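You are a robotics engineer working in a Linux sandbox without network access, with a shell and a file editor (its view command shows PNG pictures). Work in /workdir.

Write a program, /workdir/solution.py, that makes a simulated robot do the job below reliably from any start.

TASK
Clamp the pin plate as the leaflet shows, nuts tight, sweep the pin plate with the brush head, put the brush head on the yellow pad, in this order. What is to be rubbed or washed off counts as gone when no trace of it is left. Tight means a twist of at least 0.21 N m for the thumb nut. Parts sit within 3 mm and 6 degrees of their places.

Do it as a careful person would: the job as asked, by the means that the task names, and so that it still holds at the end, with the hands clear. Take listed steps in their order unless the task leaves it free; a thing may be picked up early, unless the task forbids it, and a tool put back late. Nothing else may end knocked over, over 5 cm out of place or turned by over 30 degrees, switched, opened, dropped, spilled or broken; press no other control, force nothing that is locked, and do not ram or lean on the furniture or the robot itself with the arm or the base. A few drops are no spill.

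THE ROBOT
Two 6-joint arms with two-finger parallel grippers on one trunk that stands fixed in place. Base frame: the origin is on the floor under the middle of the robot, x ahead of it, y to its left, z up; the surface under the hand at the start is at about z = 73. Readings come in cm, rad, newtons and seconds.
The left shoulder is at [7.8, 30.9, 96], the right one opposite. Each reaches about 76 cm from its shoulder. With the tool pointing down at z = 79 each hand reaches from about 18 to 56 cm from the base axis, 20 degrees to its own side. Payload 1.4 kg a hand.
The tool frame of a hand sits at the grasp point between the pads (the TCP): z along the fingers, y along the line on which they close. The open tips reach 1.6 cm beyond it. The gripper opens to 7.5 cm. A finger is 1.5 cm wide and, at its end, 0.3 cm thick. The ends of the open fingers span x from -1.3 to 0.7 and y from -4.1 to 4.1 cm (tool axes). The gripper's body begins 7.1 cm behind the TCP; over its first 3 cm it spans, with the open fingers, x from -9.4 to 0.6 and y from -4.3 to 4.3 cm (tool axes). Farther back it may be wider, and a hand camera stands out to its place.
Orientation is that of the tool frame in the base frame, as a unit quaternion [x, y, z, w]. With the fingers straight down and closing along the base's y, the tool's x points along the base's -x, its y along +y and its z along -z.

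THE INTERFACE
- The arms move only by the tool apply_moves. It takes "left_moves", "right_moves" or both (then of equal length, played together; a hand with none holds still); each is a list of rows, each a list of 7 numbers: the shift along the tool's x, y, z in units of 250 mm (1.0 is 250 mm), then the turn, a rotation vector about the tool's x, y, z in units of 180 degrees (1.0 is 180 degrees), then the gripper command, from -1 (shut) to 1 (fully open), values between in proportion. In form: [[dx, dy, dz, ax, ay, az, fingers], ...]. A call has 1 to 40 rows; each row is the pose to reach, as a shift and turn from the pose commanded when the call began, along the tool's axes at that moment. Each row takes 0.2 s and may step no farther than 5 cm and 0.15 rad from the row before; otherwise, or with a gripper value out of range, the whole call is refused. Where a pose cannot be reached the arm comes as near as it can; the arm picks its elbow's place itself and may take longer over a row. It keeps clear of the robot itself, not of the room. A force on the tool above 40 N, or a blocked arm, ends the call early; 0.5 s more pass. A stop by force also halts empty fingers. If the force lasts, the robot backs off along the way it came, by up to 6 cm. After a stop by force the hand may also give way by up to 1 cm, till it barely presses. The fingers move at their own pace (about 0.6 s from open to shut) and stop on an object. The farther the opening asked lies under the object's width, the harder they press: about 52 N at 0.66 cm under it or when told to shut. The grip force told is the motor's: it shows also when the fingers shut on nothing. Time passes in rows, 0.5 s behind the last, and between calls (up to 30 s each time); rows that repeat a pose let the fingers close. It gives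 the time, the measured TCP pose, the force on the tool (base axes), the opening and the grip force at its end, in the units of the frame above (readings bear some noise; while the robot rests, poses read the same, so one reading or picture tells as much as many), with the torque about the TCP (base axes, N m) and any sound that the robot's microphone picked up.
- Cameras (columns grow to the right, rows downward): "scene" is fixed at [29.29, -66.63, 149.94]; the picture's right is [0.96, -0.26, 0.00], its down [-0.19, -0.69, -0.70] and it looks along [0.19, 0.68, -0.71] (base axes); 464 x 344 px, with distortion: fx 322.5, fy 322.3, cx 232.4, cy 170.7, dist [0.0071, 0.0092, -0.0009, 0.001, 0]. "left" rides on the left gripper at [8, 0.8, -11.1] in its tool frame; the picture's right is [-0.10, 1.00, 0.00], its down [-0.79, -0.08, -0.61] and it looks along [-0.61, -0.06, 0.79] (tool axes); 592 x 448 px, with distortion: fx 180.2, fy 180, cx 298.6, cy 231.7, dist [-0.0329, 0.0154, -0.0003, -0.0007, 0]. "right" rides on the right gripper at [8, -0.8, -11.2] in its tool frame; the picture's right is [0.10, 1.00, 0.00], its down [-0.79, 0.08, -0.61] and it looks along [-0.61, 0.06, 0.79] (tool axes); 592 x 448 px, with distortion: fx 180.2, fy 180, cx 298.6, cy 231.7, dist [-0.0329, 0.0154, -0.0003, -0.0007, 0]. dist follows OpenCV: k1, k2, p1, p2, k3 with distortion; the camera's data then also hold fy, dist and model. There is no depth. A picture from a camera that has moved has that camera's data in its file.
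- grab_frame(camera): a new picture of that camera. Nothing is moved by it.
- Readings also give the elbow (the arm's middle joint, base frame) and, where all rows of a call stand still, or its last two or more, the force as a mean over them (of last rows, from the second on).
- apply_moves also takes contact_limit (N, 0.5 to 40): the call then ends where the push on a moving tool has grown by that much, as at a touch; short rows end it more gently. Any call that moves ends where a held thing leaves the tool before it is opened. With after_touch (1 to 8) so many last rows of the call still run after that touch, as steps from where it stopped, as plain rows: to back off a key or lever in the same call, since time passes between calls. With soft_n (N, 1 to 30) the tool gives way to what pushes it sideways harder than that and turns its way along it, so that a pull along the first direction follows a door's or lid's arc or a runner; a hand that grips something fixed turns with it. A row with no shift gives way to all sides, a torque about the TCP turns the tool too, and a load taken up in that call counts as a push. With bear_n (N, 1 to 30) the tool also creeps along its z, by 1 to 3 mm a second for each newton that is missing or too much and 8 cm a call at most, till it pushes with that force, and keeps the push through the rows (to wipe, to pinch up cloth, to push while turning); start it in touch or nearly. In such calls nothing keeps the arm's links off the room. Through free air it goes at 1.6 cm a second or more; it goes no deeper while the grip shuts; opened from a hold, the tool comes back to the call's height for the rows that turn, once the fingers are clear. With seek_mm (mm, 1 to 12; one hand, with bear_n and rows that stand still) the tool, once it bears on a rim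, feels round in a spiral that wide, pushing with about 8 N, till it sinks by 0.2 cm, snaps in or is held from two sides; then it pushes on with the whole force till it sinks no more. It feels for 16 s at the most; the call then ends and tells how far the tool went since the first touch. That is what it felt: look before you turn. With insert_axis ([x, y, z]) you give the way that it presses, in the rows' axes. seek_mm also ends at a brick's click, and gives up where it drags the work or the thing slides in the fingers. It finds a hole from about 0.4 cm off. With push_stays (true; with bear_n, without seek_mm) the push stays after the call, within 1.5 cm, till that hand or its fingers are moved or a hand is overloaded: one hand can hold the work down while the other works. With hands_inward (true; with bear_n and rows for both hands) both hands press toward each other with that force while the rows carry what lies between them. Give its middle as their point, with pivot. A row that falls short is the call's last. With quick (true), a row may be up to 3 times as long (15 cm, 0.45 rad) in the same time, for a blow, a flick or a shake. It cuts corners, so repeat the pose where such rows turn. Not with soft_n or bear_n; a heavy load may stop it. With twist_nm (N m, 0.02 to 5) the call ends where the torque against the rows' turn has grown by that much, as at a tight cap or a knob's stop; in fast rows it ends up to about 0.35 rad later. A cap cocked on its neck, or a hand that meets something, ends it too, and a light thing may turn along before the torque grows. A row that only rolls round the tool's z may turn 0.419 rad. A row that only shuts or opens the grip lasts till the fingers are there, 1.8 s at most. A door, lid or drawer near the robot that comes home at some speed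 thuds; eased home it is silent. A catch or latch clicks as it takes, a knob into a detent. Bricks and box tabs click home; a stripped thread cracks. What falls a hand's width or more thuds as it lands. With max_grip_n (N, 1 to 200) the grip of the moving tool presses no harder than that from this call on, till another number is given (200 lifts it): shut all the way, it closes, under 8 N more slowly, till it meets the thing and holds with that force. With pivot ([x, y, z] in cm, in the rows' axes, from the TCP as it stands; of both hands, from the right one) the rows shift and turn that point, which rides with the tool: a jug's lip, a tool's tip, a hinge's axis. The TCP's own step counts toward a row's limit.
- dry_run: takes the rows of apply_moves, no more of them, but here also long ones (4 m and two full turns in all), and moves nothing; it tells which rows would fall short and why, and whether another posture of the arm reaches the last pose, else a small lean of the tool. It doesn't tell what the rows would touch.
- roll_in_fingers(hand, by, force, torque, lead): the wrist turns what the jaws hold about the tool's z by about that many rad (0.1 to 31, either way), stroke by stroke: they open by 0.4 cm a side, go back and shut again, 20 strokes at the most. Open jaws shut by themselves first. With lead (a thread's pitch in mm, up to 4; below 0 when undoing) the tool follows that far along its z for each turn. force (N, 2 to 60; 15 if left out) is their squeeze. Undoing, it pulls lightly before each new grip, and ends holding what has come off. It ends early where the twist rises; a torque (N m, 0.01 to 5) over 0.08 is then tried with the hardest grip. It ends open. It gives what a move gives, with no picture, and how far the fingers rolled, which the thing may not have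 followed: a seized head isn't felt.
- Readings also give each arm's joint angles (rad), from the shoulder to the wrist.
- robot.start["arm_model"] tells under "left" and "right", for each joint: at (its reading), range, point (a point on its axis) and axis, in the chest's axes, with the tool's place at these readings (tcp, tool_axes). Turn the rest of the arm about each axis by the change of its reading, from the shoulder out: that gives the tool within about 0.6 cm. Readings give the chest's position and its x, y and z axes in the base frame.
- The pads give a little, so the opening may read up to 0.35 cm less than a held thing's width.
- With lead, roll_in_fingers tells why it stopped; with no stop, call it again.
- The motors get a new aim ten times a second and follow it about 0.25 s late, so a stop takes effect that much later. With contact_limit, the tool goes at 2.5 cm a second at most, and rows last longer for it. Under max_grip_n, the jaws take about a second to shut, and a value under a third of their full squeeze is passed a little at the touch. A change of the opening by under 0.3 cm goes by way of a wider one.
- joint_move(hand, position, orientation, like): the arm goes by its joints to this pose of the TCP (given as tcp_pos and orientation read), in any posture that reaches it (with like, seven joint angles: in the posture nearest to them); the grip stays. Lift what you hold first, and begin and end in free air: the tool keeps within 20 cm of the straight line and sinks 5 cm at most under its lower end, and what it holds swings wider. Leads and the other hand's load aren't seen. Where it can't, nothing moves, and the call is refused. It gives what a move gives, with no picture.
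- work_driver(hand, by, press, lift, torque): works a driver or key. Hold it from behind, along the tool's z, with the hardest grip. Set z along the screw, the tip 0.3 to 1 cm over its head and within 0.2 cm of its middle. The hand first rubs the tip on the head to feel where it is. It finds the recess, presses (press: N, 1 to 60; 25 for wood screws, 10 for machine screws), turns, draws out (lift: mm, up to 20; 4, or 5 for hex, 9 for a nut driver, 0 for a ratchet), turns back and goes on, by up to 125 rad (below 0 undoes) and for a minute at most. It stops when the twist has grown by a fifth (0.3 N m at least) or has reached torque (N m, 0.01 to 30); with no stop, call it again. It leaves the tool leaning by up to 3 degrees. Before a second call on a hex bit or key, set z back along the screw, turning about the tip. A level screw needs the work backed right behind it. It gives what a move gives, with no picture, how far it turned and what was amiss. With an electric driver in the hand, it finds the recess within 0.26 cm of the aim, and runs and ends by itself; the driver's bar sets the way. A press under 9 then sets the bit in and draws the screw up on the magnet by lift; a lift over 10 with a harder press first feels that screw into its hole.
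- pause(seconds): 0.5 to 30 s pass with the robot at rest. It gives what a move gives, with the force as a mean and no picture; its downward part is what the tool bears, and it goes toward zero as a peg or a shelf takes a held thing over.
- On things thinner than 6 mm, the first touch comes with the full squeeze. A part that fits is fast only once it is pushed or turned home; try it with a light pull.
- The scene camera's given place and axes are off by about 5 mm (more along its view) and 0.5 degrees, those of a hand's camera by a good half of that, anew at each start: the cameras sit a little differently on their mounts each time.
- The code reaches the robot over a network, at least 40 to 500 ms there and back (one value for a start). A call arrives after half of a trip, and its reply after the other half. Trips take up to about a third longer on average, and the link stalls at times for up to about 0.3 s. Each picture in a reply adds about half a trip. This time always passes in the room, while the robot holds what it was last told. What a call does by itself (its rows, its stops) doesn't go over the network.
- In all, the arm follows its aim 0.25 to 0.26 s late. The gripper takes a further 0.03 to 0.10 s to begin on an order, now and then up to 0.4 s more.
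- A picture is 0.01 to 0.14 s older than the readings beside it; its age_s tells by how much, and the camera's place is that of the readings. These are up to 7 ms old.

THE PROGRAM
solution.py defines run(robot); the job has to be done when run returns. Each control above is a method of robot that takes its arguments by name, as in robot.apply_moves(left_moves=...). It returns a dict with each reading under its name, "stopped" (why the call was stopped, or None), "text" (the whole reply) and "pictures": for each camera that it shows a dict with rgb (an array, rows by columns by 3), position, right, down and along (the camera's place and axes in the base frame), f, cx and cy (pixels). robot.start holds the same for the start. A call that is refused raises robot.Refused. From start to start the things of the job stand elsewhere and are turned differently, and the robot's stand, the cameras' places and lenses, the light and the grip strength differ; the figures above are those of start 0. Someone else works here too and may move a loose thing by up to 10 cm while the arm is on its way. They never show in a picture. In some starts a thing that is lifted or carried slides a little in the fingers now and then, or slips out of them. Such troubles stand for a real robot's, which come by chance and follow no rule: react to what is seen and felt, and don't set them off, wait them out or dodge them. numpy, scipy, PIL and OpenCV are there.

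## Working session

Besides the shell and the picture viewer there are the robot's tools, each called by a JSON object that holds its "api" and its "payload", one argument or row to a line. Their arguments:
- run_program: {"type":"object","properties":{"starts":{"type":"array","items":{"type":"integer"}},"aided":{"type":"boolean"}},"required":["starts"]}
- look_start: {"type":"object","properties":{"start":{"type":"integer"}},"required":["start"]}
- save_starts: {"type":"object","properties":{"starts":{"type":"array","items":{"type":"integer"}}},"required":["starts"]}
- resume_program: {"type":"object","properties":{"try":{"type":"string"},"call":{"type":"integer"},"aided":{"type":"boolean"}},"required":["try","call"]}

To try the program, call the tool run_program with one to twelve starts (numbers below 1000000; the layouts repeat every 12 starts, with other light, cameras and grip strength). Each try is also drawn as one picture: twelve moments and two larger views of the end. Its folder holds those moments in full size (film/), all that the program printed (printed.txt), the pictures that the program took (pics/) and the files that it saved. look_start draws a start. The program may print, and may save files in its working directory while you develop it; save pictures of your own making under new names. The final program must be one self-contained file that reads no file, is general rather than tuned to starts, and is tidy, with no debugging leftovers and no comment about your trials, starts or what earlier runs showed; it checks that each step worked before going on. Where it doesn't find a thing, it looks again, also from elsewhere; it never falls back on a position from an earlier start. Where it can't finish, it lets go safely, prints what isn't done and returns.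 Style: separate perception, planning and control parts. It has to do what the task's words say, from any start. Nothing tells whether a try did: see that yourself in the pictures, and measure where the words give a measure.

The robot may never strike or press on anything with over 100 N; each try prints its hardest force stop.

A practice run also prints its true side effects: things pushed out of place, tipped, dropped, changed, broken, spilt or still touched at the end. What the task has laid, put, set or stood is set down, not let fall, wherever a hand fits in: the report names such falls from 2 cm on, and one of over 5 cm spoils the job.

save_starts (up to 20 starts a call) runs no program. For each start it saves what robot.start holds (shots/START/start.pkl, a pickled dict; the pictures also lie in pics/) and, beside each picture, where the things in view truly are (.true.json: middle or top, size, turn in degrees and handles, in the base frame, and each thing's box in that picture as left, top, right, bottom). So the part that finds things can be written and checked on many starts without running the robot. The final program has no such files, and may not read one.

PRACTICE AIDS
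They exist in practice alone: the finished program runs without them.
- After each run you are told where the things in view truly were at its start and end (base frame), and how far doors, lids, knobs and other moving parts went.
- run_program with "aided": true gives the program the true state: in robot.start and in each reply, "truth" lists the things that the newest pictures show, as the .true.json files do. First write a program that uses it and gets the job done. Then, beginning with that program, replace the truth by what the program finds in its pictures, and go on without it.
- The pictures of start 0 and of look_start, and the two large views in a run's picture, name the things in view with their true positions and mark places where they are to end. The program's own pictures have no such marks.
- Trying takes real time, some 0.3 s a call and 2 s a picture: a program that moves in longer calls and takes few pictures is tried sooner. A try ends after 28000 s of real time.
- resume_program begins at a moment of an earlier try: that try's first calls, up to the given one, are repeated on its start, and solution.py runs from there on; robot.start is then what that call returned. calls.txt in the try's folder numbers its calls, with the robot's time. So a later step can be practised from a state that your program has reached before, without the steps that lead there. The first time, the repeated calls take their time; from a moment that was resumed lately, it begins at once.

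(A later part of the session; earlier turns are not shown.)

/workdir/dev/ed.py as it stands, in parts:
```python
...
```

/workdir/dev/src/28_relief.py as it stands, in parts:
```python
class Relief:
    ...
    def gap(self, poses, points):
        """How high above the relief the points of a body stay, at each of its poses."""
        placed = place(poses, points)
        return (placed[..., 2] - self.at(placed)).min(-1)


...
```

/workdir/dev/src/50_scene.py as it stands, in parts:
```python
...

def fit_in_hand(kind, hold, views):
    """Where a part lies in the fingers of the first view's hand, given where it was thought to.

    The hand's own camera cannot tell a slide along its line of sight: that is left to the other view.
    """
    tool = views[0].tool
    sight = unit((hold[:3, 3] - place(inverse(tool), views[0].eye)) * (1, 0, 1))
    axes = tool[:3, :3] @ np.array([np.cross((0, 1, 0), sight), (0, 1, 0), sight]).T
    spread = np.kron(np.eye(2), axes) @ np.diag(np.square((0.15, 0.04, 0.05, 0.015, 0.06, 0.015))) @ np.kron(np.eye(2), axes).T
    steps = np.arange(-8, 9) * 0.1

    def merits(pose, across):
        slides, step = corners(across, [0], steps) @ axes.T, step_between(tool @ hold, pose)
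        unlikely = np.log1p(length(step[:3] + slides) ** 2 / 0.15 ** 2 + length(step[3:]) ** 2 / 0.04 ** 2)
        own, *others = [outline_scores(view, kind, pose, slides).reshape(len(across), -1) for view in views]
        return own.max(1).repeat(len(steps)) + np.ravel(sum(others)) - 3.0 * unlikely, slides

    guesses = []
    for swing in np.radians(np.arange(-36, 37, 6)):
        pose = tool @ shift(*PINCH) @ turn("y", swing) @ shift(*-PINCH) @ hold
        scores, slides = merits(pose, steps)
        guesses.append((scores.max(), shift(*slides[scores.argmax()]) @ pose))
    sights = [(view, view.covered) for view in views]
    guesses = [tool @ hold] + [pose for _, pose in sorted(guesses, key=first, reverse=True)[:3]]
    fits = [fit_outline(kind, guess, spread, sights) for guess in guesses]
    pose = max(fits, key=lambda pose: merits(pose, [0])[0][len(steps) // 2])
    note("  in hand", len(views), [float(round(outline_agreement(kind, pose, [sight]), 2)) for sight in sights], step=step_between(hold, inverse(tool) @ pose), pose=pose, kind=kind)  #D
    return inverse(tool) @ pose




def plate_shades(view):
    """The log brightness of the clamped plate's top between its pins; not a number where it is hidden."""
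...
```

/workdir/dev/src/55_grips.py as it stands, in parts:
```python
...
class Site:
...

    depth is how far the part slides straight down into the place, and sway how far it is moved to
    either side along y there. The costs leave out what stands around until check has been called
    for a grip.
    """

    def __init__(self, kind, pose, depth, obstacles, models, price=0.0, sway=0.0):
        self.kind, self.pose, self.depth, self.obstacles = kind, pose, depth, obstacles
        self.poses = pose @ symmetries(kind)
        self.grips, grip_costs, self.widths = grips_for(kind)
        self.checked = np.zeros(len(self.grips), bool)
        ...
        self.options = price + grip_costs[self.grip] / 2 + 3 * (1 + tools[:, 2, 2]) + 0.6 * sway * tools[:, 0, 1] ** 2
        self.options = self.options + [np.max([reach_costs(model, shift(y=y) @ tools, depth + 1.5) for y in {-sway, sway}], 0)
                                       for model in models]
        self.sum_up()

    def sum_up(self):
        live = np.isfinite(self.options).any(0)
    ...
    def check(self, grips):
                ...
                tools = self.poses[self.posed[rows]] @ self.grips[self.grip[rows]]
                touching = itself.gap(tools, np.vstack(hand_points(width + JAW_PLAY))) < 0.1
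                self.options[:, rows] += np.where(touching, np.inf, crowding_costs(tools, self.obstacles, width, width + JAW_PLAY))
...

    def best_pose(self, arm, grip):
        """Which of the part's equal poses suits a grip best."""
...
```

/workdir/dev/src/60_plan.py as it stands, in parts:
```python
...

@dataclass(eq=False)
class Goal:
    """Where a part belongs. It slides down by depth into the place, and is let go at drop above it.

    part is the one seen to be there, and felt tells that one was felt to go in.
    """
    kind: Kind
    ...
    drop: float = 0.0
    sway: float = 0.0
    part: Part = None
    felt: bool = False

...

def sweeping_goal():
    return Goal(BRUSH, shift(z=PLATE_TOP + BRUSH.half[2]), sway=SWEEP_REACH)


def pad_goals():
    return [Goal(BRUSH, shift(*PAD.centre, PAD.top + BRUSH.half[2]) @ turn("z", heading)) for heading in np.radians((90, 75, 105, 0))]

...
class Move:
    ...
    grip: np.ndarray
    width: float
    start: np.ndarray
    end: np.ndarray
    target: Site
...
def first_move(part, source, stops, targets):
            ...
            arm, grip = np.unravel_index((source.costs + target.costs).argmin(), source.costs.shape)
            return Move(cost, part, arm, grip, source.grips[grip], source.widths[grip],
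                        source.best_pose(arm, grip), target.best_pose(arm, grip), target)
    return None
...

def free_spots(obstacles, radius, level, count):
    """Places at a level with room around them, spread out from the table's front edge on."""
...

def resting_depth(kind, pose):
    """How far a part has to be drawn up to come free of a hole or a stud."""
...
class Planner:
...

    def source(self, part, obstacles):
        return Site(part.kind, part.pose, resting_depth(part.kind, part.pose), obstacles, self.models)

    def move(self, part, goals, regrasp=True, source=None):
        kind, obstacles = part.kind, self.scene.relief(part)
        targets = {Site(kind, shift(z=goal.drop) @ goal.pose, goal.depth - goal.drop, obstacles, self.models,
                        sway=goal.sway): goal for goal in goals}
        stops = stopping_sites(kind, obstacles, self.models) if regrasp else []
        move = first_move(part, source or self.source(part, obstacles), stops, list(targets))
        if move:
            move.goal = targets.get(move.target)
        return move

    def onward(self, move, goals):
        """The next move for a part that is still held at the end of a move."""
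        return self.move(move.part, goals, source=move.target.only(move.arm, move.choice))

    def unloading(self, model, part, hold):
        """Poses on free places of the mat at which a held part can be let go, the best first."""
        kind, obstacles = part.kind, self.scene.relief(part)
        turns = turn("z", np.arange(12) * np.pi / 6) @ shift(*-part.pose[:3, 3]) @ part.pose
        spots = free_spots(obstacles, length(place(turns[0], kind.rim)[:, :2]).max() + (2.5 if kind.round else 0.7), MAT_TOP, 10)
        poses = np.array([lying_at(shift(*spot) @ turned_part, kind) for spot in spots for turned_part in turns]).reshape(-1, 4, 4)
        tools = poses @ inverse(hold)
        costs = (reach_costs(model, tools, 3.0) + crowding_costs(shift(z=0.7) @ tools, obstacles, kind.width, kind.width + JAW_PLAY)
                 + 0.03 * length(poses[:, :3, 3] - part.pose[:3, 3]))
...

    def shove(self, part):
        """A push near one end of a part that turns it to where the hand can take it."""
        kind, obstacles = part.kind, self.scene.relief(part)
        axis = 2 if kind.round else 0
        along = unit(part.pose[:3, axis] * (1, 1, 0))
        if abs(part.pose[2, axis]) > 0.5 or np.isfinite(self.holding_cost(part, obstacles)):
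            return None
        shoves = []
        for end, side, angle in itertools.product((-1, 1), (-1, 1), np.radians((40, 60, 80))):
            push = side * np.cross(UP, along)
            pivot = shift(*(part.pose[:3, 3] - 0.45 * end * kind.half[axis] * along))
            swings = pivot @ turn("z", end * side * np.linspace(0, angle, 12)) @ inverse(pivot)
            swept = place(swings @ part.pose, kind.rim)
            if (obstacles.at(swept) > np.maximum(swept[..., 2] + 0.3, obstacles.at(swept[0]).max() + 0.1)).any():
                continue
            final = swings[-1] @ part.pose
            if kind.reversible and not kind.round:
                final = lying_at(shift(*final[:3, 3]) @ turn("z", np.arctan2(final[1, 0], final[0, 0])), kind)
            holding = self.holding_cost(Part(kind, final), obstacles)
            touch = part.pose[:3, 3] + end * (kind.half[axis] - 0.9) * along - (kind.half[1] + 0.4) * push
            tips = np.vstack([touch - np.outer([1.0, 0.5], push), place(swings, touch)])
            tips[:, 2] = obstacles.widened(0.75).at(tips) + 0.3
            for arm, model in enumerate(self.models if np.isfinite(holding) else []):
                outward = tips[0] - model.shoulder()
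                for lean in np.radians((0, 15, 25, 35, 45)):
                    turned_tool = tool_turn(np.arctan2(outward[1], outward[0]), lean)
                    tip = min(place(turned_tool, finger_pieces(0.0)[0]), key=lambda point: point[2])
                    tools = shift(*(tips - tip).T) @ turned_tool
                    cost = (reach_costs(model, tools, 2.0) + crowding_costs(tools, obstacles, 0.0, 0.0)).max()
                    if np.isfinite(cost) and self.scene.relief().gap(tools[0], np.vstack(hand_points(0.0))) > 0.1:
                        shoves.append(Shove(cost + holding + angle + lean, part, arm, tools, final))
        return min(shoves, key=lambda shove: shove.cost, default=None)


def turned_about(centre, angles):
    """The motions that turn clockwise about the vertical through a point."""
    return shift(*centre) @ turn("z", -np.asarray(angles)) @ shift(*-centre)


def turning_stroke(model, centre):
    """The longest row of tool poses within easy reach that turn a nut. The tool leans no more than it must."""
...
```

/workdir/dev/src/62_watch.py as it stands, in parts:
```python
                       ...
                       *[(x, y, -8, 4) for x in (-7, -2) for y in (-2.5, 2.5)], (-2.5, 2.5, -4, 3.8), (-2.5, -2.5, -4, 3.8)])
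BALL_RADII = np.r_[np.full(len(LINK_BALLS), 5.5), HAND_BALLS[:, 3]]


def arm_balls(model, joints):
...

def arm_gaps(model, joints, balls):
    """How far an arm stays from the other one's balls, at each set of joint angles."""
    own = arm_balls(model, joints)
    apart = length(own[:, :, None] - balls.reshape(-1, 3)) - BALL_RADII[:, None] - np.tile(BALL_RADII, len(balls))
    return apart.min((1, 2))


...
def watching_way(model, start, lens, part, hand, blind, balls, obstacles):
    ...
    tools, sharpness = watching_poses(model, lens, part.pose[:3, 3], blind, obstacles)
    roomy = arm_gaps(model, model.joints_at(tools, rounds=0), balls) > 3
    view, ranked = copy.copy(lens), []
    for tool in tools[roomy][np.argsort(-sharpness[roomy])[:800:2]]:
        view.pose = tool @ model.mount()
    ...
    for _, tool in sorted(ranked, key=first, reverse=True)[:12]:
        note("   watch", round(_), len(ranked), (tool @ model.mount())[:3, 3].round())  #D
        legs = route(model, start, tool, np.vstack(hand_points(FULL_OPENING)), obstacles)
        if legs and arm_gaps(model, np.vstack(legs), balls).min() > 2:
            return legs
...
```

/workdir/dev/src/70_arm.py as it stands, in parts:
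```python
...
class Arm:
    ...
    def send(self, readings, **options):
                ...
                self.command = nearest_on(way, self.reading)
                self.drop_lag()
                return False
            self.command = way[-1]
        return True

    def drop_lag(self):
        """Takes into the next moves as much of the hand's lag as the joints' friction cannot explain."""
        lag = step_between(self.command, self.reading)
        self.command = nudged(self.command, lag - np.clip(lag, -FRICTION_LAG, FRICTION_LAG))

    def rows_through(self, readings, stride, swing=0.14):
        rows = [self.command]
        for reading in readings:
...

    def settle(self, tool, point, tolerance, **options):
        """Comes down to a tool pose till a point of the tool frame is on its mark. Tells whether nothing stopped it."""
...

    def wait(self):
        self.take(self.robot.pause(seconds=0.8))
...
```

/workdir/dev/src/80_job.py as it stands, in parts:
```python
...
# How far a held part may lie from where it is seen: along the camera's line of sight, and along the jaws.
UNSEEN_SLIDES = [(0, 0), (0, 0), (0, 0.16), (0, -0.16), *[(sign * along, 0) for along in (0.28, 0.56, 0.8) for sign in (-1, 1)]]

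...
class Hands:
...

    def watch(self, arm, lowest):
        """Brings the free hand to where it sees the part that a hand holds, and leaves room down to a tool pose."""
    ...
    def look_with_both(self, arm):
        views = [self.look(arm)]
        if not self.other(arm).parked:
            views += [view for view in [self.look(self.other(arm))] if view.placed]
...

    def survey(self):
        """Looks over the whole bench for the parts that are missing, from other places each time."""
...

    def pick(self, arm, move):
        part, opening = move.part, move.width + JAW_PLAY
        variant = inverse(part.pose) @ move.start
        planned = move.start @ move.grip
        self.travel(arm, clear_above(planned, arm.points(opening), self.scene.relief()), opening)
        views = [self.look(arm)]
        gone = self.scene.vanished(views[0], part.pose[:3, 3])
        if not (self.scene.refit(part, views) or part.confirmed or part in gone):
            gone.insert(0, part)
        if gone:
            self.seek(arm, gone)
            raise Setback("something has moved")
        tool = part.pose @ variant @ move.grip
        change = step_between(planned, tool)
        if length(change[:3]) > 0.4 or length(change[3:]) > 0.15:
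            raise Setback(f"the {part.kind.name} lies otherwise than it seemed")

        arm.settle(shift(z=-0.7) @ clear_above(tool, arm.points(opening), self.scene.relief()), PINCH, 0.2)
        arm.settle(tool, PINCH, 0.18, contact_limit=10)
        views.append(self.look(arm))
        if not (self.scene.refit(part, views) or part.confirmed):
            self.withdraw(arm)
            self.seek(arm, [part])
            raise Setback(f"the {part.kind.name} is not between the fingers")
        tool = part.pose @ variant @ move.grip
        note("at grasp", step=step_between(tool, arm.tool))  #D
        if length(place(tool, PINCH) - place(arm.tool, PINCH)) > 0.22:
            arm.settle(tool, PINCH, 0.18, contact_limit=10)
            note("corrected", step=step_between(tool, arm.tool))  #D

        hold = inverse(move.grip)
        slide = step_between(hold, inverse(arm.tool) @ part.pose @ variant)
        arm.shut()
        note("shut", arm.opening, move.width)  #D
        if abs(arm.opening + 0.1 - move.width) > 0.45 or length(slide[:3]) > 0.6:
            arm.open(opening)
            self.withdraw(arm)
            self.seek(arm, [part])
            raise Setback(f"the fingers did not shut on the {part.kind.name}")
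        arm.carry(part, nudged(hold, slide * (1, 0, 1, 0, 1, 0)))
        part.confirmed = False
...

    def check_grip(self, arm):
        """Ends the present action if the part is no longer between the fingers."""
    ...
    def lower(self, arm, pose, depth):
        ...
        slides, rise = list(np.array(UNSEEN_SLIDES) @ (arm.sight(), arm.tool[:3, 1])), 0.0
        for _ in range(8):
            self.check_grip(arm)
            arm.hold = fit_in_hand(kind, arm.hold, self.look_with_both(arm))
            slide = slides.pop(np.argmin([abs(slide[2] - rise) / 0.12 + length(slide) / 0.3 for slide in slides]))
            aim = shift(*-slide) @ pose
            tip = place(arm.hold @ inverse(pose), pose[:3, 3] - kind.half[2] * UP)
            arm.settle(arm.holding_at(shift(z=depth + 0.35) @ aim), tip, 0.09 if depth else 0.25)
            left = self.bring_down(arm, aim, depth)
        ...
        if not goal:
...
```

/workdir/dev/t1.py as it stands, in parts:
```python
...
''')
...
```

```bash
cd /workdir/runs; awk '($1>=476 && $1<=496)||($1>=571 && $1<=628)' 026_start44/notes.txt | grep -v 'watch' | cut -c1-230 | sed 's/  */ /g'; echo;  awk '$1>=346 && $1<=432' 026_start36/notes.txt | cut -c1-200 | sed 's/  */ /g'
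```

```text
 476 p161 !surveyed {}
 476 p161 == t=1142 real=2539 thumb nut left 5.9 [-1.8 11.7 4.8] lean 56 hd -1 pit 56 jaw -2 -> [ 0. 10.2 10. ] lean 50 hd -30 pit 50 jaw 0 
 478 p162 refit thumb nut merit 0.94 mm [ 0.2 -1.8 0.9] deg [-13.7 -14.9 -2. ] at [-1.8 11.5 4.9] tilt 26
 478 p162 SETBACK the thumb nut lies otherwise than it seemed
 478 p162 == t=1157 real=2558 thumb nut left 7.4 [-1.8 11.5 4.9] lean 58 hd -5 pit 54 jaw -15 -> [ 0. 10.2 10. ] lean 35 hd -30 pit 35 jaw 0 
 480 p163 refit thumb nut merit 1.26 mm [-9.2 1.3 2.5] deg [-8.1 3.6 -4.5] at [-2.7 11.6 5.2] tilt 30
 480 p163 SETBACK the thumb nut lies otherwise than it seemed
 480 p163 == t=1165 real=2572 thumb nut right 5.3 [-2.7 11.6 5.2] lean 38 hd 157 pit -32 jaw 18 -> [ 0. 10.2 10. ] lean 10 hd 150 pit -10 jaw 0 
 483 p164 low thumb nut -0.10 at [-2.7 11.6 5.2] tilt 30
 483 p164 refit thumb nut merit 0.47 mm [ 2.5 1. -5.8] deg [25. 16.1 0. ] at [-2.5 11.7 4.6] tilt 0
 489 p167 !sought ['thumb nut'] [-2.7 11.6 5.2] {}
 489 p167 found thumb nut 1.20 False at [-1.8 11.7 4.6] tilt 0
 489 p167 SETBACK something has moved
 489 p167 == t=1198 real=2618 thumb nut left 7.9 [-1.8 11.7 4.6] lean 60 hd -1 pit 60 jaw 0 -> [ 0. 10.2 10. ] lean 60 hd -30 pit 60 jaw 0 
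 492 p168 refit thumb nut merit 0.67 mm [-2.9 -0.2 -0. ] deg [-0. 0. -0.] at [-2.1 11.7 4.6] tilt 0
 493 p168 settle [ 0.3 0.2 -0.9]
 494 p168 settle [-1.1 -0.3 -0.7]
 495 p169 refit thumb nut merit 0.67 mm [-1.6 -0.1 0. ] deg [-0. 0. -0.] at [-2.3 11.7 4.6] tilt 0
 495 p169 at grasp mm [ 0.1 0.4 -1.4] deg [ 0.1 0.6 -0.4]
 496 p169 shut 2.95 2.86
 571 p188 !sought ['thumb nut'] [-13. 9.9 2.2] {}
 571 p188 found thumb nut 1.52 False at [-12.8 9.2 1.6] tilt 0
 571 p188 == t=1355 real=2953 thumb nut left 0.1 [-12.8 9.2 1.6] lean 10 hd -52 pit 10 jaw 0 -> [ 0. 10.2 10. ] lean 10 hd -30 pit 10 jaw 0 
 573 p189 refit thumb nut merit 1.26 mm [-0.4 0.9 0. ] deg [-0. 0. -0.] at [-12.9 9.3 1.6] tilt 0 | err mm [-0.5 0.9 0. ] true tilt 0
 574 p189 settle [-0.4 0.2 1.7]
 575 p189 settle [-0.9 -0.3 0.1]
 576 p190 refit thumb nut merit 1.24 mm [-0. -0.7 0. ] deg [-0. -0. 0.] at [-12.9 9.2 1.6] tilt 0 | err mm [-0.6 0.2 0. ] true tilt 0
 576 p190 at grasp mm [-0.3 0.6 0.2] deg [-0. 0.1 -0.1]
 577 p190 shut 2.74 2.86
 582 p192 in hand 2 [0.37, 0.17] mm [-1.8 -0.2 3.9] deg [-0.1 -7.9 0. ] at [ 0.1 10.2 11.4] tilt 7 | err mm [ 0.9 -2.2 -3.7] true tilt 1
 583 p192 settle [-12.2 8.9 -6. ]
 584 p192 settle [-10.9 7.5 -1.9]
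 585 p192 settle [-12.2 8.2 -3.7]
 586 p192 settle [-9.5 6.3 -3.2]
 587 p192 lowered left 0.24 True [2.0, -2.1, 1.3] mm [-10.5 8. 2.4] deg [-0.2 -0.1 -0.3]
 591 p194 sits thumb nut rating -0.62 agreement 0.15 mm [-0.1 -0.5 -0. ] deg [-0.1 0.2 0. ] at [ 0. 10.2 10. ] tilt 0
 598 p197 sits thumb nut rating -0.89 agreement 0.12 mm [-0.9 0.3 0. ] deg [-0.1 0.1 0. ] at [ 0. 10.2 10. ] tilt 0
 598 p197 !sought ['thumb nut'] [ 0. 10.2 10. ] {}
 598 p197 found thumb nut 1.16 False at [-6.7 13.1 4.6] tilt 180 | err mm [ 1. -0.8 0. ] true tilt 180
 598 p197 SETBACK the thumb nut is not in its place
 598 p197 == t=1412 real=3059 thumb nut left 20.9 [-6.7 13.1 4.6] lean 40 hd -121 pit -40 jaw -0 -> [-15. -21. 2.2] lean 50 hd -30 pit 50 jaw 0 STOP
 600 p198 refit thumb nut merit 1.07 mm [-0. 0.8 -0. ] deg [-0. -0. -0.] at [-6.7 13.2 4.6] tilt 180
 601 p198 settle [-0.4 0. 1.4]
 602 p198 settle [-0.2 -0.2 0.7]
 603 p199 refit thumb nut merit 1.09 mm [ 0.1 -0. 0. ] deg [ 0. -0. 0.] at [-6.7 13.2 4.6] tilt 180
 603 p199 at grasp mm [-0.3 -0.3 0.9] deg [-0.2 0. -0. ]
 604 p199 shut 2.79 2.86
 609 p201 in hand 2 [0.49, 0.58] mm [ 0.7 -0.1 -0.4] deg [-0.3 -1.4 -0.3] at [-15.1 -20.8 3.2] tilt 89
 610 p201 settle [-2.3 2. -2.4]
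 611 p201 settle [-0.2 0. 0.2]
 612 p201 lowered left 0.01 True [-0.1, -2.1, 1.8] mm [ 0.2 -2.2 0.1] deg [-0.3 -0.2 -0.4]
 616 p203 refit thumb nut merit 1.15 mm [-2.4 -4.6 -0. ] deg [-0. -0. 0.8] at [-15.2 -21.5 2.2] tilt 90 | err mm [ 0.6 0.4 -0.7] true tilt 90
 616 p203 == t=1464 real=3146 thumb nut right 1.9 [-15.2 -21.5 2.2] lean 30 hd -29 pit -30 jaw -0 -> [ 0. 10.2 10. ] lean 60 hd 45 pit 60 jaw 0 
 619 p204 low thumb nut -0.73 at [-15.2 -21.5 2.2] tilt 90 | err mm [ 0.6 0.4 -0.7] true tilt 90
 619 p204 refit thumb nut merit -0.73 mm [0. 0. 0.] deg [ 0. 0. -0.] at [-15.2 -21.5 2.2] tilt 90 | err mm [ 0.6 0.4 -0.7] true tilt 90
 625 p207 !sought ['thumb nut'] [-15.2 -21.5 2.2] {'thumb nut': 1}
 625 p207 SETBACK something has moved
 628 p208 stopped: stopped in row 7 (left hand): the force on the tool passed its limit at 41 N (the readings are from after the stop) (hand on the other arm); the commanded pose is now the measured one 3.99 7.48
 628 p208 SETBACK the right hand was stopped on its way

 346 p108 sits strap clamp rating 0.70 agreement 0.62 mm [0.2 0.3 0.1] deg [ 0.6 -0. -0.4] at [ 0. -10.8 7.4] tilt 0 | err mm [ 0. 0. -0.5] true tilt 0
 346 p108 == t=676 real=1172 NO PLAN
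 346 p108 SETBACK no strap clamp was found that a hand can take
 376 p122 !surveyed {}
 376 p122 == t=728 real=1244 SHOVE right strap clamp [ 19.14 -24.46 0.6 ] [ 17.79 -23.34 0.6 ] lean 35 hd 4 pit 35 jaw 0
 379 p123 refit strap clamp merit 1.20 mm [-0.4 0.1 0. ] deg [-0.1 0.1 -0.3] at [ 19.1 -24.4 0.6] tilt 0 | err mm [ 0. -0.5 0.1] true tilt 0
 380 p123 settle [-1.2 -1.2 2.1]
 381 p123 settle [ 0.3 -0.3 0.2]
 382 p123 !shoved None mm [ 7.8 -3.3 2.5] deg [-1.1 -1.9 -0.2]
 389 p126 !sought ['strap clamp'] [ 17.8 -23.3 0.6] {}
 389 p126 found strap clamp 1.34 True at [ 17.7 -23.4 0.6] tilt 0 | err mm [-0. 0. 0.1] true tilt 0
 389 p126 == t=762 real=1288 NO PLAN
 389 p126 SETBACK no strap clamp was found that a hand can take
 418 p140 !surveyed {}
 418 p140 == t=809 real=1354 SHOVE right strap clamp [ 17.73 -23.41 0.6 ] [ 18.1 -24.55 0.6 ] lean 35 hd 12 pit 35 jaw 0
 421 p141 refit strap clamp merit 1.18 mm [ 0.1 -0. 0.1] deg [-0.1 0. -0.2] at [ 17.7 -23.4 0.6] tilt 0 | err mm [ 0.5 -0.1 0.1] true tilt 0
 422 p141 settle [ 0. -0.1 1.7]
 423 p141 !shoved None mm [2.3 1.7 0.8] deg [ 0.3 -0.3 -0. ]
 430 p144 !sought ['strap clamp'] [ 18.1 -24.6 0.6] {}
 430 p144 found strap clamp 1.41 True at [ 18.3 -24.6 0.6] tilt 0 | err mm [ 0.7 -0.4 0. ] true tilt 0
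 430 p144 == t=840 real=1391 strap clamp right 27.4 [ 18.3 -24.6 0.6] lean 20 hd 6 pit 20 jaw 0 -> [-13.5 3. 1.4] lean 20 hd 90 pit 20 jaw 0 STOP
 432 p145 refit strap clamp merit 1.32 mm [ 0.1 0.1 -0. ] deg [ 0. -0. -0.2] at [ 18.3 -24.6 0.6] tilt 0 | err mm [ 0.8 -0.3 0. ] true tilt 0
```

```bash
cd /workdir/dev; cat > p1.py <<'E'
from ed import *
# ---- arm
sub('70_arm.py','''                self.drop_lag()
                return False
            self.command = way[-1]
        return True
''','''                self.drop_lag()
                return False
            self.command = way[-1]
            if "out of reach" in self.reply["text"]:
                shortfall = length(step_between(self.command, self.reading) * (1, 1, 1, 10, 10, 10))
                note("!short %.1f" % shortfall, [l[-90:] for l in self.reply["text"].split("\\n") if "out of reach" in l])  #D
                self.drop_lag()
                if shortfall > 1.5:
                    return False
        return True
''')
between('70_arm.py','    def settle(','    def wait(','''    def settle(self, tool, point, tolerance, away=UP, **options):
        """Comes to a tool pose from one side till a point of the tool frame is on its mark. Tells whether it got there."""
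        for _ in range(4):
            before, there = self.model.reading_for(np.array([shift(*away) @ tool, tool]))
            if not self.send(self.rows_through([before], 1.2) + straight_path(before, there, 0.35, 1.0), **options):
                return False
            miss = place(self.tool, point) - place(tool, point)
            note("   settle", miss=miss * 10)  #D
            self.command = shift(*0.7 * (self.reading - self.command)[:3, 3]) @ self.command
            if length(miss * (1, 1, 0.6)) < tolerance:
                break
        return length(miss) < 0.5

''')
# ---- in-hand fit
between('50_scene.py','def fit_in_hand(','def plate_shades(','''def fit_in_hand(kind, hold, views):
    """Where a part lies in the fingers of the first view's hand, given where it was thought to.

    It may have slid between the pads, and a long part may have swung too. The hand's own camera
    cannot tell a slide along its line of sight: that is left to a second view, if there is one.
    """
    tool = views[0].tool
    sight = unit((hold[:3, 3] - place(inverse(tool), views[0].eye)) * (1, 0, 1))
    axes = tool[:3, :3] @ np.array([np.cross((0, 1, 0), sight), (0, 1, 0), sight]).T
    spread = np.diag(np.square((0.1, 0.03, 0.04, 0.003, 0.003 if kind.round else 0.05, 0.003)))
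    spread = np.kron(np.eye(2), axes) @ spread @ np.kron(np.eye(2), axes).T
    steps = np.arange(-8, 9) * 0.1

    def merits(pose, across):
        slides, step = corners(across, [0], steps) @ axes.T, step_between(tool @ hold, pose)
        unlikely = np.log1p(length(step[:3] + slides) ** 2 / 0.15 ** 2) + 3 * np.log1p(length(step[3:]) ** 2 / 0.04 ** 2)
        own, *others = [outline_scores(view, kind, pose, slides).reshape(len(across), -1) for view in views]
        return own.max(1).repeat(len(steps)) + np.ravel(sum(others)) - 2.0 * unlikely, slides

    guesses = []
    for swing in np.radians([0] if kind.round else np.arange(-36, 37, 6)):
        pose = tool @ shift(*PINCH) @ turn("y", swing) @ shift(*-PINCH) @ hold
        scores, slides = merits(pose, steps)
        guesses.append((scores.max(), shift(*slides[scores.argmax()]) @ pose))
    sights = [(view, view.covered) for view in views]
    guesses = [tool @ hold] + [pose for _, pose in sorted(guesses, key=first, reverse=True)[:3]]
    fits = [fit_outline(kind, guess, spread, sights) for guess in guesses]
    pose = max(fits, key=lambda pose: merits(pose, [0])[0][len(steps) // 2])
    note("  in hand", len(views), [float(round(outline_agreement(kind, pose, [sight]), 2)) for sight in sights], step=step_between(hold, inverse(tool) @ pose), pose=pose, kind=kind)  #D
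    return inverse(tool) @ pose


''')
# ---- watching
sub('62_watch.py','''def arm_gaps(model, joints, balls):
    """How far an arm stays from the other one's balls, at each set of joint angles."""
    own = arm_balls(model, joints)
    apart = length(own[:, :, None] - balls.reshape(-1, 3)) - BALL_RADII[:, None] - np.tile(BALL_RADII, len(balls))
    return apart.min((1, 2))
''','''def arm_gaps(model, joints, balls):
    """How far an arm stays from the other one's balls, at each set of joint angles."""
    return (length(arm_balls(model, joints)[:, :, None] - balls) - BALL_RADII[:, None] - BALL_RADII).min((1, 2))
''')
sub('62_watch.py','balls) > 3\n','balls) > ARM_ROOM + 0.5\n')
sub('62_watch.py','balls).min() > 2:','balls).min() > ARM_ROOM:')
sub('62_watch.py','HAND_BALLS[:, 3]]\n','HAND_BALLS[:, 3]]\nARM_ROOM = 4.5\n')
sub('62_watch.py','[:800:2]','[:600:3]')
sub('62_watch.py','''        note("   watch", round(_), len(ranked), (tool @ model.mount())[:3, 3].round())  #D\n''','')
sub('80_job.py','''UNSEEN_SLIDES = [(0, 0), (0, 0), (0, 0.16), (0, -0.16), *[(sign * along, 0) for along in (0.28, 0.56, 0.8) for sign in (-1, 1)]]''',
'''UNSEEN_SLIDES = [(0, 0), (0, 0), (0, 0.15), (0, -0.15), *[(sign * along, 0) for along in (0.14, 0.3, 0.5, 0.75) for sign in (1, -1)]]''')
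between('80_job.py','    def watch(self','    def survey(','''    def side_views(self, arm):
        """A view of a held part from the free hand, if it finds a place for one. It goes back the way it came."""
        watcher, part = self.other(arm), Part(arm.held.kind, arm.held_pose)
        balls = arm_balls(arm.model, arm.model.joints_at(arm.tool))
        legs = watching_way(watcher.model, watcher.tool, self.lenses[watcher], part, arm.pieces(), arm.sight(), balls, self.scene.relief())
        if not legs:
            return []
        watcher.follow(legs, FULL_OPENING)
        view = self.look(watcher)
        watcher.follow([leg[::-1] for leg in legs[::-1]])
        watcher.parked = True
        return [view] if view.placed else []

    def check_hold(self, arm, thoroughly=False):
        """Looks how the held part lies in the fingers; from the side too, if asked or if it has slid."""
        self.check_grip(arm)
        kind, views = arm.held.kind, [self.look(arm)]
        hold = fit_in_hand(kind, arm.hold, views)
        if thoroughly or length((hold - arm.hold)[:3, 3]) > 0.18:
            hold = fit_in_hand(kind, arm.hold, views + self.side_views(arm))
        arm.hold = hold

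''')
sub('80_job.py','''        for _ in range(8):
            self.check_grip(arm)
            arm.hold = fit_in_hand(kind, arm.hold, self.look_with_both(arm))
''','''        for attempt in range(10):
            self.check_hold(arm, thoroughly=attempt in (1, 6))
''')
sub('80_job.py','''            arm.settle(arm.holding_at(shift(z=depth + 0.35) @ aim), tip, 0.09 if depth else 0.25)
''','''            if not arm.settle(arm.holding_at(shift(z=depth + 0.35) @ aim), tip, 0.09 if depth else 0.25):
                break
''')
sub('80_job.py','''        self.watch(arm, move.end @ move.grip)
''','')
sub('80_job.py','views = self.look_with_both(arm)\n        if not goal','views = [self.look(arm)]\n        if not goal')
sub('80_job.py','''            arm.idle_twists += [arm.twist] * (free and height > 0.15)
''','''            if free and height > 0.15:
                arm.idle_twists.append(arm.twist)
''')
sub('80_job.py','''        arm.hold = fit_in_hand(BRUSH, arm.hold, [hands.look(arm)])
''','''        hands.check_hold(arm)
''')
E
python p1.py && ./mk.sh && cat > t.py <<'E'
from thand2 import *
evaluate({'own':lambda k,h,c:fit_in_hand(k,h,c['V'][:1]),'both':lambda k,h,c:fit_in_hand(k,h,c['V'])},1)
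S=[]
for c in data():
    e=c['es'][0];k=KN[c['kind']];h=fit_in_hand(k,e['hold'],c['V'][:1]);d=length((h-e['hold'])[:3,3]);t=length(c['true']-(e['tool']@e['hold'])[:3,3])
    if d>.15 or t>.22 or k is PLATE: print(c['run'][-2:],c['i'],k.name,f'seen {d*10:.1f} true {t*10:.1f} swing {np.degrees(step_between(e["hold"],h)[4]):.0f}',end=' | ')
E
OMP_NUM_THREADS=1 python t.py
```

```text
own | still 96 med 0.66 >1.2:0.09 >2:0.00 | slid 126 med 2.14 >1.2:0.69 >2:0.55
     {' plate': 0.75, ' clamp': 0.64, 'op pin': 0.65, 'sleeve': 0.75, 'l post': 0.73, 'mb nut': 0.78, 'ng pin': 0.44, 'button': 0.38, 'washer': 0.78}
both | still 96 med 0.57 >1.2:0.11 >2:0.03 | slid 126 med 0.62 >1.2:0.16 >2:0.02
     {' plate': 0.25, ' clamp': 0.07, 'op pin': 0.0, 'sleeve': 0.25, 'l post': 0.05, 'mb nut': 0.33, 'ng pin': 0.0, 'button': 0.05, 'washer': 0.11}
36 54 heel post seen 1.7 true 2.7 swing -0 | 36 99 pin plate seen 0.8 true 1.3 swing -0 | 38 36 locating pin seen 4.1 true 4.5 swing 0 | 38 56 heel post seen 4.4 true 4.9 swing -0 | 38 62 heel post seen 0.5 true 2.5 swing 0 | 38 74 buffer sleeve seen 2.2 true 1.8 swing -0 | 38 98 pin plate seen 0.2 true 1.1 swing -0 | 38 104 strap clamp seen 0.6 true 2.3 swing -0 | 39 22 rest button seen 0.1 true 3.0 swing -0 | 40 48 stop pin seen 1.7 true 1.9 swing 0 | 40 54 heel post seen 1.8 true 3.1 swing 0 | 40 80 pin plate seen 0.2 true 0.8 swing -0 | 44 64 heel post seen 2.1 true 3.4 swing -0 | 44 99 pin plate seen 1.7 true 0.9 swing 23 | 21 18 rest button seen 3.1 true 3.9 swing 0 | 21 24 rest button seen 3.9 true 4.2 swing 0 | 21 62 heel post seen 7.1 true 6.2 swing 0 | 21 80 pin plate seen 0.8 true 1.3 swing -0 | t9 54 heel post seen 2.1 true 3.2 swing 0 | 16 18 rest button seen 0.3 true 2.2 swing 0 | 
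```

```bash
cd /workdir/dev; cat > p2.py <<'E'
from ed import *
sub('80_job.py','[:3, 3]) > 0.18:','[:3, 3]) > 0.15:')
# ---- memory: gap in chunks
sub('28_relief.py','''        placed = place(poses, points)
        return (placed[..., 2] - self.at(placed)).min(-1)
''','''        if poses.ndim == 3 and len(poses) > 1 and len(poses) * len(points) > 100000:
            return np.concatenate([self.gap(half, points) for half in np.array_split(poses, 2)])
        placed = place(poses, points)
        return (placed[..., 2] - self.at(placed)).min(-1)
''')
# ---- run-up
sub('55_grips.py','''    depth is how far the part slides straight down into the place, and sway how far it is moved to
    either side along y there. The costs leave out what stands around until check has been called
    for a grip.
    """

    def __init__(self, kind, pose, depth, obstacles, models, price=0.0, sway=0.0):
        self.kind, self.pose, self.depth, self.obstacles = kind, pose, depth, obstacles
''','''    depth is how far the part slides straight down into the place, and sway how far it is moved to
    either side along y there. The hand comes straight down, and then goes along its fingers by
    run_up. The costs leave out what stands around until check has been called for a grip.
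    """

    def __init__(self, kind, pose, depth, obstacles, models, price=0.0, sway=0.0, run_up=0.0):
        self.kind, self.pose, self.depth, self.obstacles = kind, pose, depth, obstacles
        self.sway, self.run_up = sway, run_up
''')
between('55_grips.py','''        self.options = self.options + [np.max(''','    def sum_up(','''        self.options = self.options + [np.max([reach_costs(model, way, depth + 1.5) for way in self.extremes(tools)], 0)
                                       for model in models]
        self.sum_up()

    def extremes(self, tools):
        """The ends of the ways that the hand goes here."""
        return [shift(y=y) @ tools @ shift(z=-back) for y in {-self.sway, 0.0, self.sway} for back in {0.0, self.run_up}]

''')
between('55_grips.py','''                touching = itself.gap(''','''            self.sum_up()

    def only''','''                free = itself.gap(tools @ shift(z=-self.run_up), np.vstack(hand_points(width + JAW_PLAY))) > 0.1
                for back in np.arange(self.run_up, 0, -0.7):
                    free &= [keeps_off(self.kind, grip @ shift(z=-back), width + 0.4) for grip in self.grips[self.grip[rows]]]
                crowding = [crowding_costs(way, self.obstacles, width, width + JAW_PLAY) for way in self.extremes(tools)]
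                self.options[:, rows] += np.where(free, np.max(crowding, 0), np.inf)
''')
sub('55_grips.py','''    def best_pose(''','''    def charge(self, costs):
        """Adds a cost for each arm and grip."""
        self.options += costs[:, self.grip]
        self.sum_up()

    def best_pose(''')
sub('60_plan.py','''    part is the one seen to be there, and felt tells that one was felt to go in.
''','''    then lists the goals that it goes on to. part is the one seen to be there, and felt tells that
    one was felt to go in.
''')
sub('60_plan.py','''    sway: float = 0.0
    part: Part''','''    sway: float = 0.0
    then: list = field(default_factory=list)
    part: Part''')
sub('60_plan.py','''def sweeping_goal():
    return Goal(BRUSH, shift(z=PLATE_TOP + BRUSH.half[2]), sway=SWEEP_REACH)


''','')
sub('60_plan.py','''@dataclass
class Move:''','''def sweeping_goal():
    return Goal(BRUSH, shift(z=PLATE_TOP + BRUSH.half[2]), sway=SWEEP_REACH, then=pad_goals())


@dataclass
class Move:''')
sub('60_plan.py','''    width: float
    start: np.ndarray''','''    width: float
    run_up: float
    start: np.ndarray''')
sub('60_plan.py','source.widths[grip],\n','source.widths[grip], source.run_up,\n')
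between('60_plan.py','def free_spots(','def resting_depth(','''def free_poses(kind, turned_part, obstacles, level, room):
    """Poses of a turned part on a level surface with room around it, spread out from the table's front edge on."""
    rim = place(turned_part, kind.rim)
    footprint = rim * (1, 1, 0) + room * unit(rim * (1, 1, 0))
    spots = corners(np.arange(-15.0, 11, 1.5), np.arange(-39.0, 40, 1.5), [level - rim[:, 2].min()])
    for share in np.arange(1, 0, -0.8 / length(footprint).max()):
        under = spots[:, None] + share * footprint
        spots = spots[(obstacles.at(under).min(1) > level - 0.05) & (obstacles.widened(0.5).at(under).max(1) < level + 0.05)]
    poses = []
    while len(spots) and len(poses) < 10:
        poses.append(shift(*spots[0]) @ turned_part)
        spots = spots[length(spots - spots[0]) > 8.5]
    return poses


def stopping_sites(kind, obstacles, models):
    """Places where a part can be put down in order to take it in another way."""
    holes = POST_RACK_HOLES if kind is POST else RACK_HOLES if kind in SOCKETS else []
    sites = [Site(kind, seated(kind, hole), STEM, obstacles, models, price=1.0)
             for hole in holes if obstacles.widened(1.5).at(hole) < RACK_TOP + 0.05]
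    rests = [] if kind in SOCKETS else [np.eye(4)]
    rests += [] if kind in (PLATE, STRAP, WASHER) else [resting_turns(kind)[1]]
    for rest in rests:
        upright = rest[2, 2] > 0.5
        for heading in turn("z", np.arange(1 if upright and kind.round else 12) * np.pi / 6):
            poses = free_poses(kind, heading @ rest, obstacles, MAT_TOP, 0.7 if upright else 1.0)
            if kind in (BUTTON, PIN):
                poses += free_poses(kind, heading @ rest, obstacles, BASE_TOP, 1.0)[:3]
            sites += [Site(kind, pose, 0.0, obstacles, models, price=0.0 if upright else 1.0) for pose in poses]
    return sites


''')
between('60_plan.py','    def source(','    def onward(','''    def source(self, part, obstacles):
        """The site at which a part lies. One that leans and can be taken in no other way is taken from aslant."""
        kind, depth = part.kind, resting_depth(part.kind, part.pose)
        site = Site(kind, part.pose, depth, obstacles, self.models)
        if length(step_between(levelled(kind, part.pose), part.pose)[3:]) > 0.2 and not first_move(part, site, [], [site]):
            return Site(kind, part.pose, depth, obstacles, self.models, price=1.0, run_up=2 * kind.half[1] + 0.5)
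        return site

    def target(self, goal, obstacles):
        """The site of a goal. Grips with which the part cannot go on from there cost more."""
        site = Site(goal.kind, shift(z=goal.drop) @ goal.pose, goal.depth - goal.drop, obstacles, self.models, sway=goal.sway)
        if goal.then:
            site.charge(np.min([self.target(later, obstacles).costs for later in goal.then], 0, initial=REGRASP_COST))
        return site

    def move(self, part, goals, regrasp=True, source=None):
        obstacles = self.scene.relief(part)
        targets = {self.target(goal, obstacles): goal for goal in goals}
        stops = stopping_sites(part.kind, obstacles, self.models) if regrasp else []
        move = first_move(part, source or self.source(part, obstacles), stops, list(targets))
        if move:
            move.goal = targets.get(move.target)
        return move

''')
between('60_plan.py','''        spots = free_spots(obstacles, length(place(turns[0]''','''        tools = poses @ inverse(hold)''','''        poses = np.reshape([pose for turned_part in turns
                            for pose in free_poses(kind, turned_part, obstacles, MAT_TOP, 2.5 if kind.round else 0.7)], (-1, 4, 4))
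''')
between('60_plan.py','    def shove(self','def turned_about(','''    def shove(self, part):
        """A push near one end of a part that turns it to where the hand can take it."""
        kind, obstacles = part.kind, self.scene.relief(part)
        axis = 2 if kind.round else 0
        along = unit(part.pose[:3, axis] * (1, 1, 0))
        if abs(part.pose[2, axis]) > 0.7 or np.isfinite(self.holding_cost(part, obstacles)):
            return None
        shoves = []
        for end, side, angle in itertools.product((-1, 1), (-1, 1), np.radians((25, 40, 55, 70, 85, 100))):
            push = side * np.cross(UP, along)
            pivot = shift(*(part.pose[:3, 3] - 0.45 * end * kind.half[axis] * along))
            swings = pivot @ turn("z", end * side * np.linspace(0, angle, 12)) @ inverse(pivot)
            swept = place(swings @ part.pose, kind.rim)
            if (obstacles.at(swept) > np.maximum(swept[..., 2] + 0.3, obstacles.at(swept[0]).max() + 0.1)).any():
                continue
            final = swings[-1] @ part.pose
            if kind.reversible and not kind.round:
                final = lying_at(shift(*final[:3, 3]) @ turn("z", np.arctan2(final[1, 0], final[0, 0])), kind)
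            holding = self.holding_cost(Part(kind, final), obstacles)
            touch = part.pose[:3, 3] + end * (kind.half[axis] - 0.9) * along - (kind.half[1] + 0.4) * push
            tips = np.vstack([touch - np.outer([1.0, 0.5], push), place(swings, touch)])
            tips[:, 2] = obstacles.widened(0.75).at(tips) + 0.3
            for arm, model in enumerate(self.models if np.isfinite(holding) else []):
                cost, tools = fingertip_way(model, tips, obstacles, self.scene.relief())
                shoves += [Shove(cost + 2 * holding + angle, part, arm, tools, final)] * bool(np.isfinite(cost))
        return min(shoves, key=lambda shove: shove.cost, default=None)


def fingertip_way(model, tips, obstacles, at_start):
    """The cheapest tool poses that lead the tips of the shut fingers through points, with their cost."""
    outward = tips[0] - model.shoulder()
    swing, lean, roll = np.radians(corners((-40, -20, 0, 20, 40), (0, 15, 25, 35, 45), (-90, -60, -30, 0, 30, 60, 90))).T
    turns = tool_turn(np.arctan2(outward[1], outward[0]) + swing, lean) @ turn("z", roll)
    fingertips = place(turns, np.vstack(finger_pieces(0.0)[::2]))
    lowest = place(turns, (0, 0, FINGERTIP)) * (1, 1, 0) + fingertips[..., 2].min(1)[:, None] * UP
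    tools = shift(*(tips - lowest[:, None]).transpose(2, 0, 1)) @ turns[:, None]
    costs = reach_costs(model, tools.reshape(-1, 4, 4), 2.0).reshape(tools.shape[:2]).max(1) + 2 * lean + 0.3 * np.abs(roll)
    costs[at_start.gap(tools[:, 0], np.vstack(hand_points(0.0))) < 0.1] = np.inf
    for k in np.flatnonzero(np.isfinite(costs)):
        costs[k] += crowding_costs(tools[k, ::2], obstacles, 0.0, 0.0).max()
    return costs.min(), tools[costs.argmin()]


''')
# ---- pick with run-up
between('80_job.py','    def pick(self','    def check_grip(','''    def pick(self, arm, move):
        """Takes a part, after a look from above and another from between the open fingers, and lifts it."""
        part, opening = move.part, move.width + JAW_PLAY
        grip = inverse(part.pose) @ move.start @ move.grip
        away = -(part.pose @ grip)[:3, 2] if move.run_up else UP

        def above(tool):
            return clear_above(shift(*move.run_up * away) @ tool, arm.points(opening), self.scene.relief())

        def give_up(reason):
            arm.open(opening)
            arm.move(shift(*move.run_up * away) @ arm.tool)
            self.withdraw(arm)
            self.seek(arm, [part])
            raise Setback(reason)

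        planned = part.pose @ grip
        self.travel(arm, above(planned), opening)
        views = [self.look(arm)]
        gone = self.scene.vanished(views[0], part.pose[:3, 3])
        if not (self.scene.refit(part, views) or part.confirmed or part in gone):
            gone.insert(0, part)
        if gone:
            self.seek(arm, gone)
            raise Setback("something has moved")
        tool = part.pose @ grip
        change = step_between(planned, tool)
        if length(change[:3]) > 0.4 or length(change[3:]) > 0.15:
            raise Setback(f"the {part.kind.name} lies otherwise than it seemed")

        arm.settle(shift(z=-0.7) @ above(tool), PINCH, 0.2)
        if move.run_up:
            arm.settle(shift(*move.run_up * away) @ tool, PINCH, 0.2, contact_limit=10)
        arm.settle(tool, PINCH, 0.18, away, contact_limit=10)
        views.append(self.look(arm))
        if not (self.scene.refit(part, views) or part.confirmed):
            give_up(f"the {part.kind.name} is not between the fingers")
        tool = part.pose @ grip
        note("at grasp", step=step_between(tool, arm.tool))  #D
        if length(place(tool, PINCH) - place(arm.tool, PINCH)) > 0.22:
            arm.settle(tool, PINCH, 0.18, away, contact_limit=10)
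            note("corrected", step=step_between(tool, arm.tool))  #D

        hold = inverse(move.grip)
        slide = step_between(hold, inverse(arm.tool) @ tool @ hold)
        if length(slide[:3]) > 0.6:
            give_up(f"the fingers do not get around the {part.kind.name}")
        arm.shut()
        note("shut", arm.opening, move.width)  #D
        if abs(arm.opening + 0.1 - move.width) > 0.45:
            give_up(f"the fingers did not shut on the {part.kind.name}")
        arm.carry(part, nudged(hold, slide * (1, 0, 1, 0, 1, 0)))
        part.confirmed = False
        arm.move(shift(z=resting_depth(part.kind, part.pose) + 1.5) @ arm.tool, stride=0.8)

''')
E
python p2.py && ./mk.sh && (OMP_NUM_THREADS=1 timeout 560 python tplan.py 1 0 3 > a.txt 2>&1 & OMP_NUM_THREADS=1 timeout 560 python tplan.py 7 5 8 > b.txt 2>&1; wait; cat a.txt b.txt | cut -c1-200)
```

```text
== L 1 strokes [[32, 0], [0, 32]]
SHOVE strap clamp right 19.2 [ 19.37 -27.42   0.6 ] [ 18.09 -25.86   0.6 ] lean 35 hd    1 pit  35 jaw   0 1.7s
strap clamp   right  26.8 [ 18.1 -25.9   0.6] lean 20 hd    4 pit  20 jaw   0 w2.3 -> [-13.5  16.5   1.4] lean 20 hd   30 pit  20 jaw   0 STOP 2.2s
Traceback (most recent call last):
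  File "/workdir/dev/tplan.py", line 21, in <module>
    t=time.time();m=PL.next_action(P,G)
                    ~~~~~~~~~~~~~~^^^^^
  File "/workdir/dev/lib.py", line 1699, in next_action
    return cheapest(lambda part: self.move(part, goals)) or cheapest(self.clearing) or cheapest(self.shove)
           ~~~~~~~~^^^^^^^^^^^^^^^^^^^^^^^^^^^^^^^^^^^^^
  File "/workdir/dev/lib.py", line 1694, in cheapest
    return min(filter(None, map(plan, parts)), key=lambda action: action.cost, default=None)
  File "/workdir/dev/lib.py", line 1699, in <lambda>
    return cheapest(lambda part: self.move(part, goals)) or cheapest(self.clearing) or cheapest(self.shove)
                                 ~~~~~~~~~^^^^^^^^^^^^^
  File "/workdir/dev/lib.py", line 1720, in move
    move = first_move(part, source or self.source(part, obstacles), stops, list(targets))
  File "/workdir/dev/lib.py", line 1632, in first_move
    start.check(order[:120])
    ~~~~~~~~~~~^^^^^^^^^^^^^
  File "/workdir/dev/lib.py", line 1489, in check
    free &= [keeps_off(self.kind, grip @ shift(z=-back), width + 0.4) for grip in self.grips[self.grip[rows]]]
TypeError: ufunc 'bitwise_and' not supported for the input types, and the inputs could not be safely coerced to any supported types according to the casting rule ''safe''
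== L 7 strokes [[32, 0], [0, 32]]
SHOVE strap clamp right 6.0 [ 14.05 -13.17   0.93] [ 15.69 -14.34   1.4 ] lean 25 hd   95 pit  12 jaw -21 3.4s
strap clamp   right  24.4 [ 15.7 -14.3   1.4] lean 20 hd   19 pit  20 jaw   0 w2.3 -> [-13.5  16.5   1.4] lean 20 hd   30 pit  20 jaw   0 STOP 2.0s
   onward (np.float32(3.0), True)
== L 5 strokes [[32, 0], [0, 32]]
locating pin  left   22.6 [ 4.9 27.3  1.5] lean  0 hd    4 pit   0 jaw  -0 w1.4 -> [-15.   15.    1.5] lean  0 hd  -90 pit   0 jaw   0 STOP 12.2s
heel post     right  13.4 [  2.8 -31.2   1.9] lean  0 hd   87 pit   0 jaw   0 w2.1 -> [-15.    7.5   1.9] lean  0 hd   60 pit   0 jaw   0 STOP 9.2s
SHOVE strap clamp right 10.9 [ 16.64 -36.27   0.66] [ 17.38 -36.12   0.6 ] lean 25 hd   -7 pit  25 jaw   0 1.9s
strap clamp   right  20.0 [ 17.4 -36.1   0.6] lean 35 hd  114 pit -35 jaw   0 w2.3 -> [-13.5  -3.    1.4] lean 35 hd  120 pit -35 jaw   0 STOP 1.8s
   onward (np.float32(6.4), True)
== L 8 strokes [[31, 1], [0, 32]]
   onward (np.float32(2.4), True)
```

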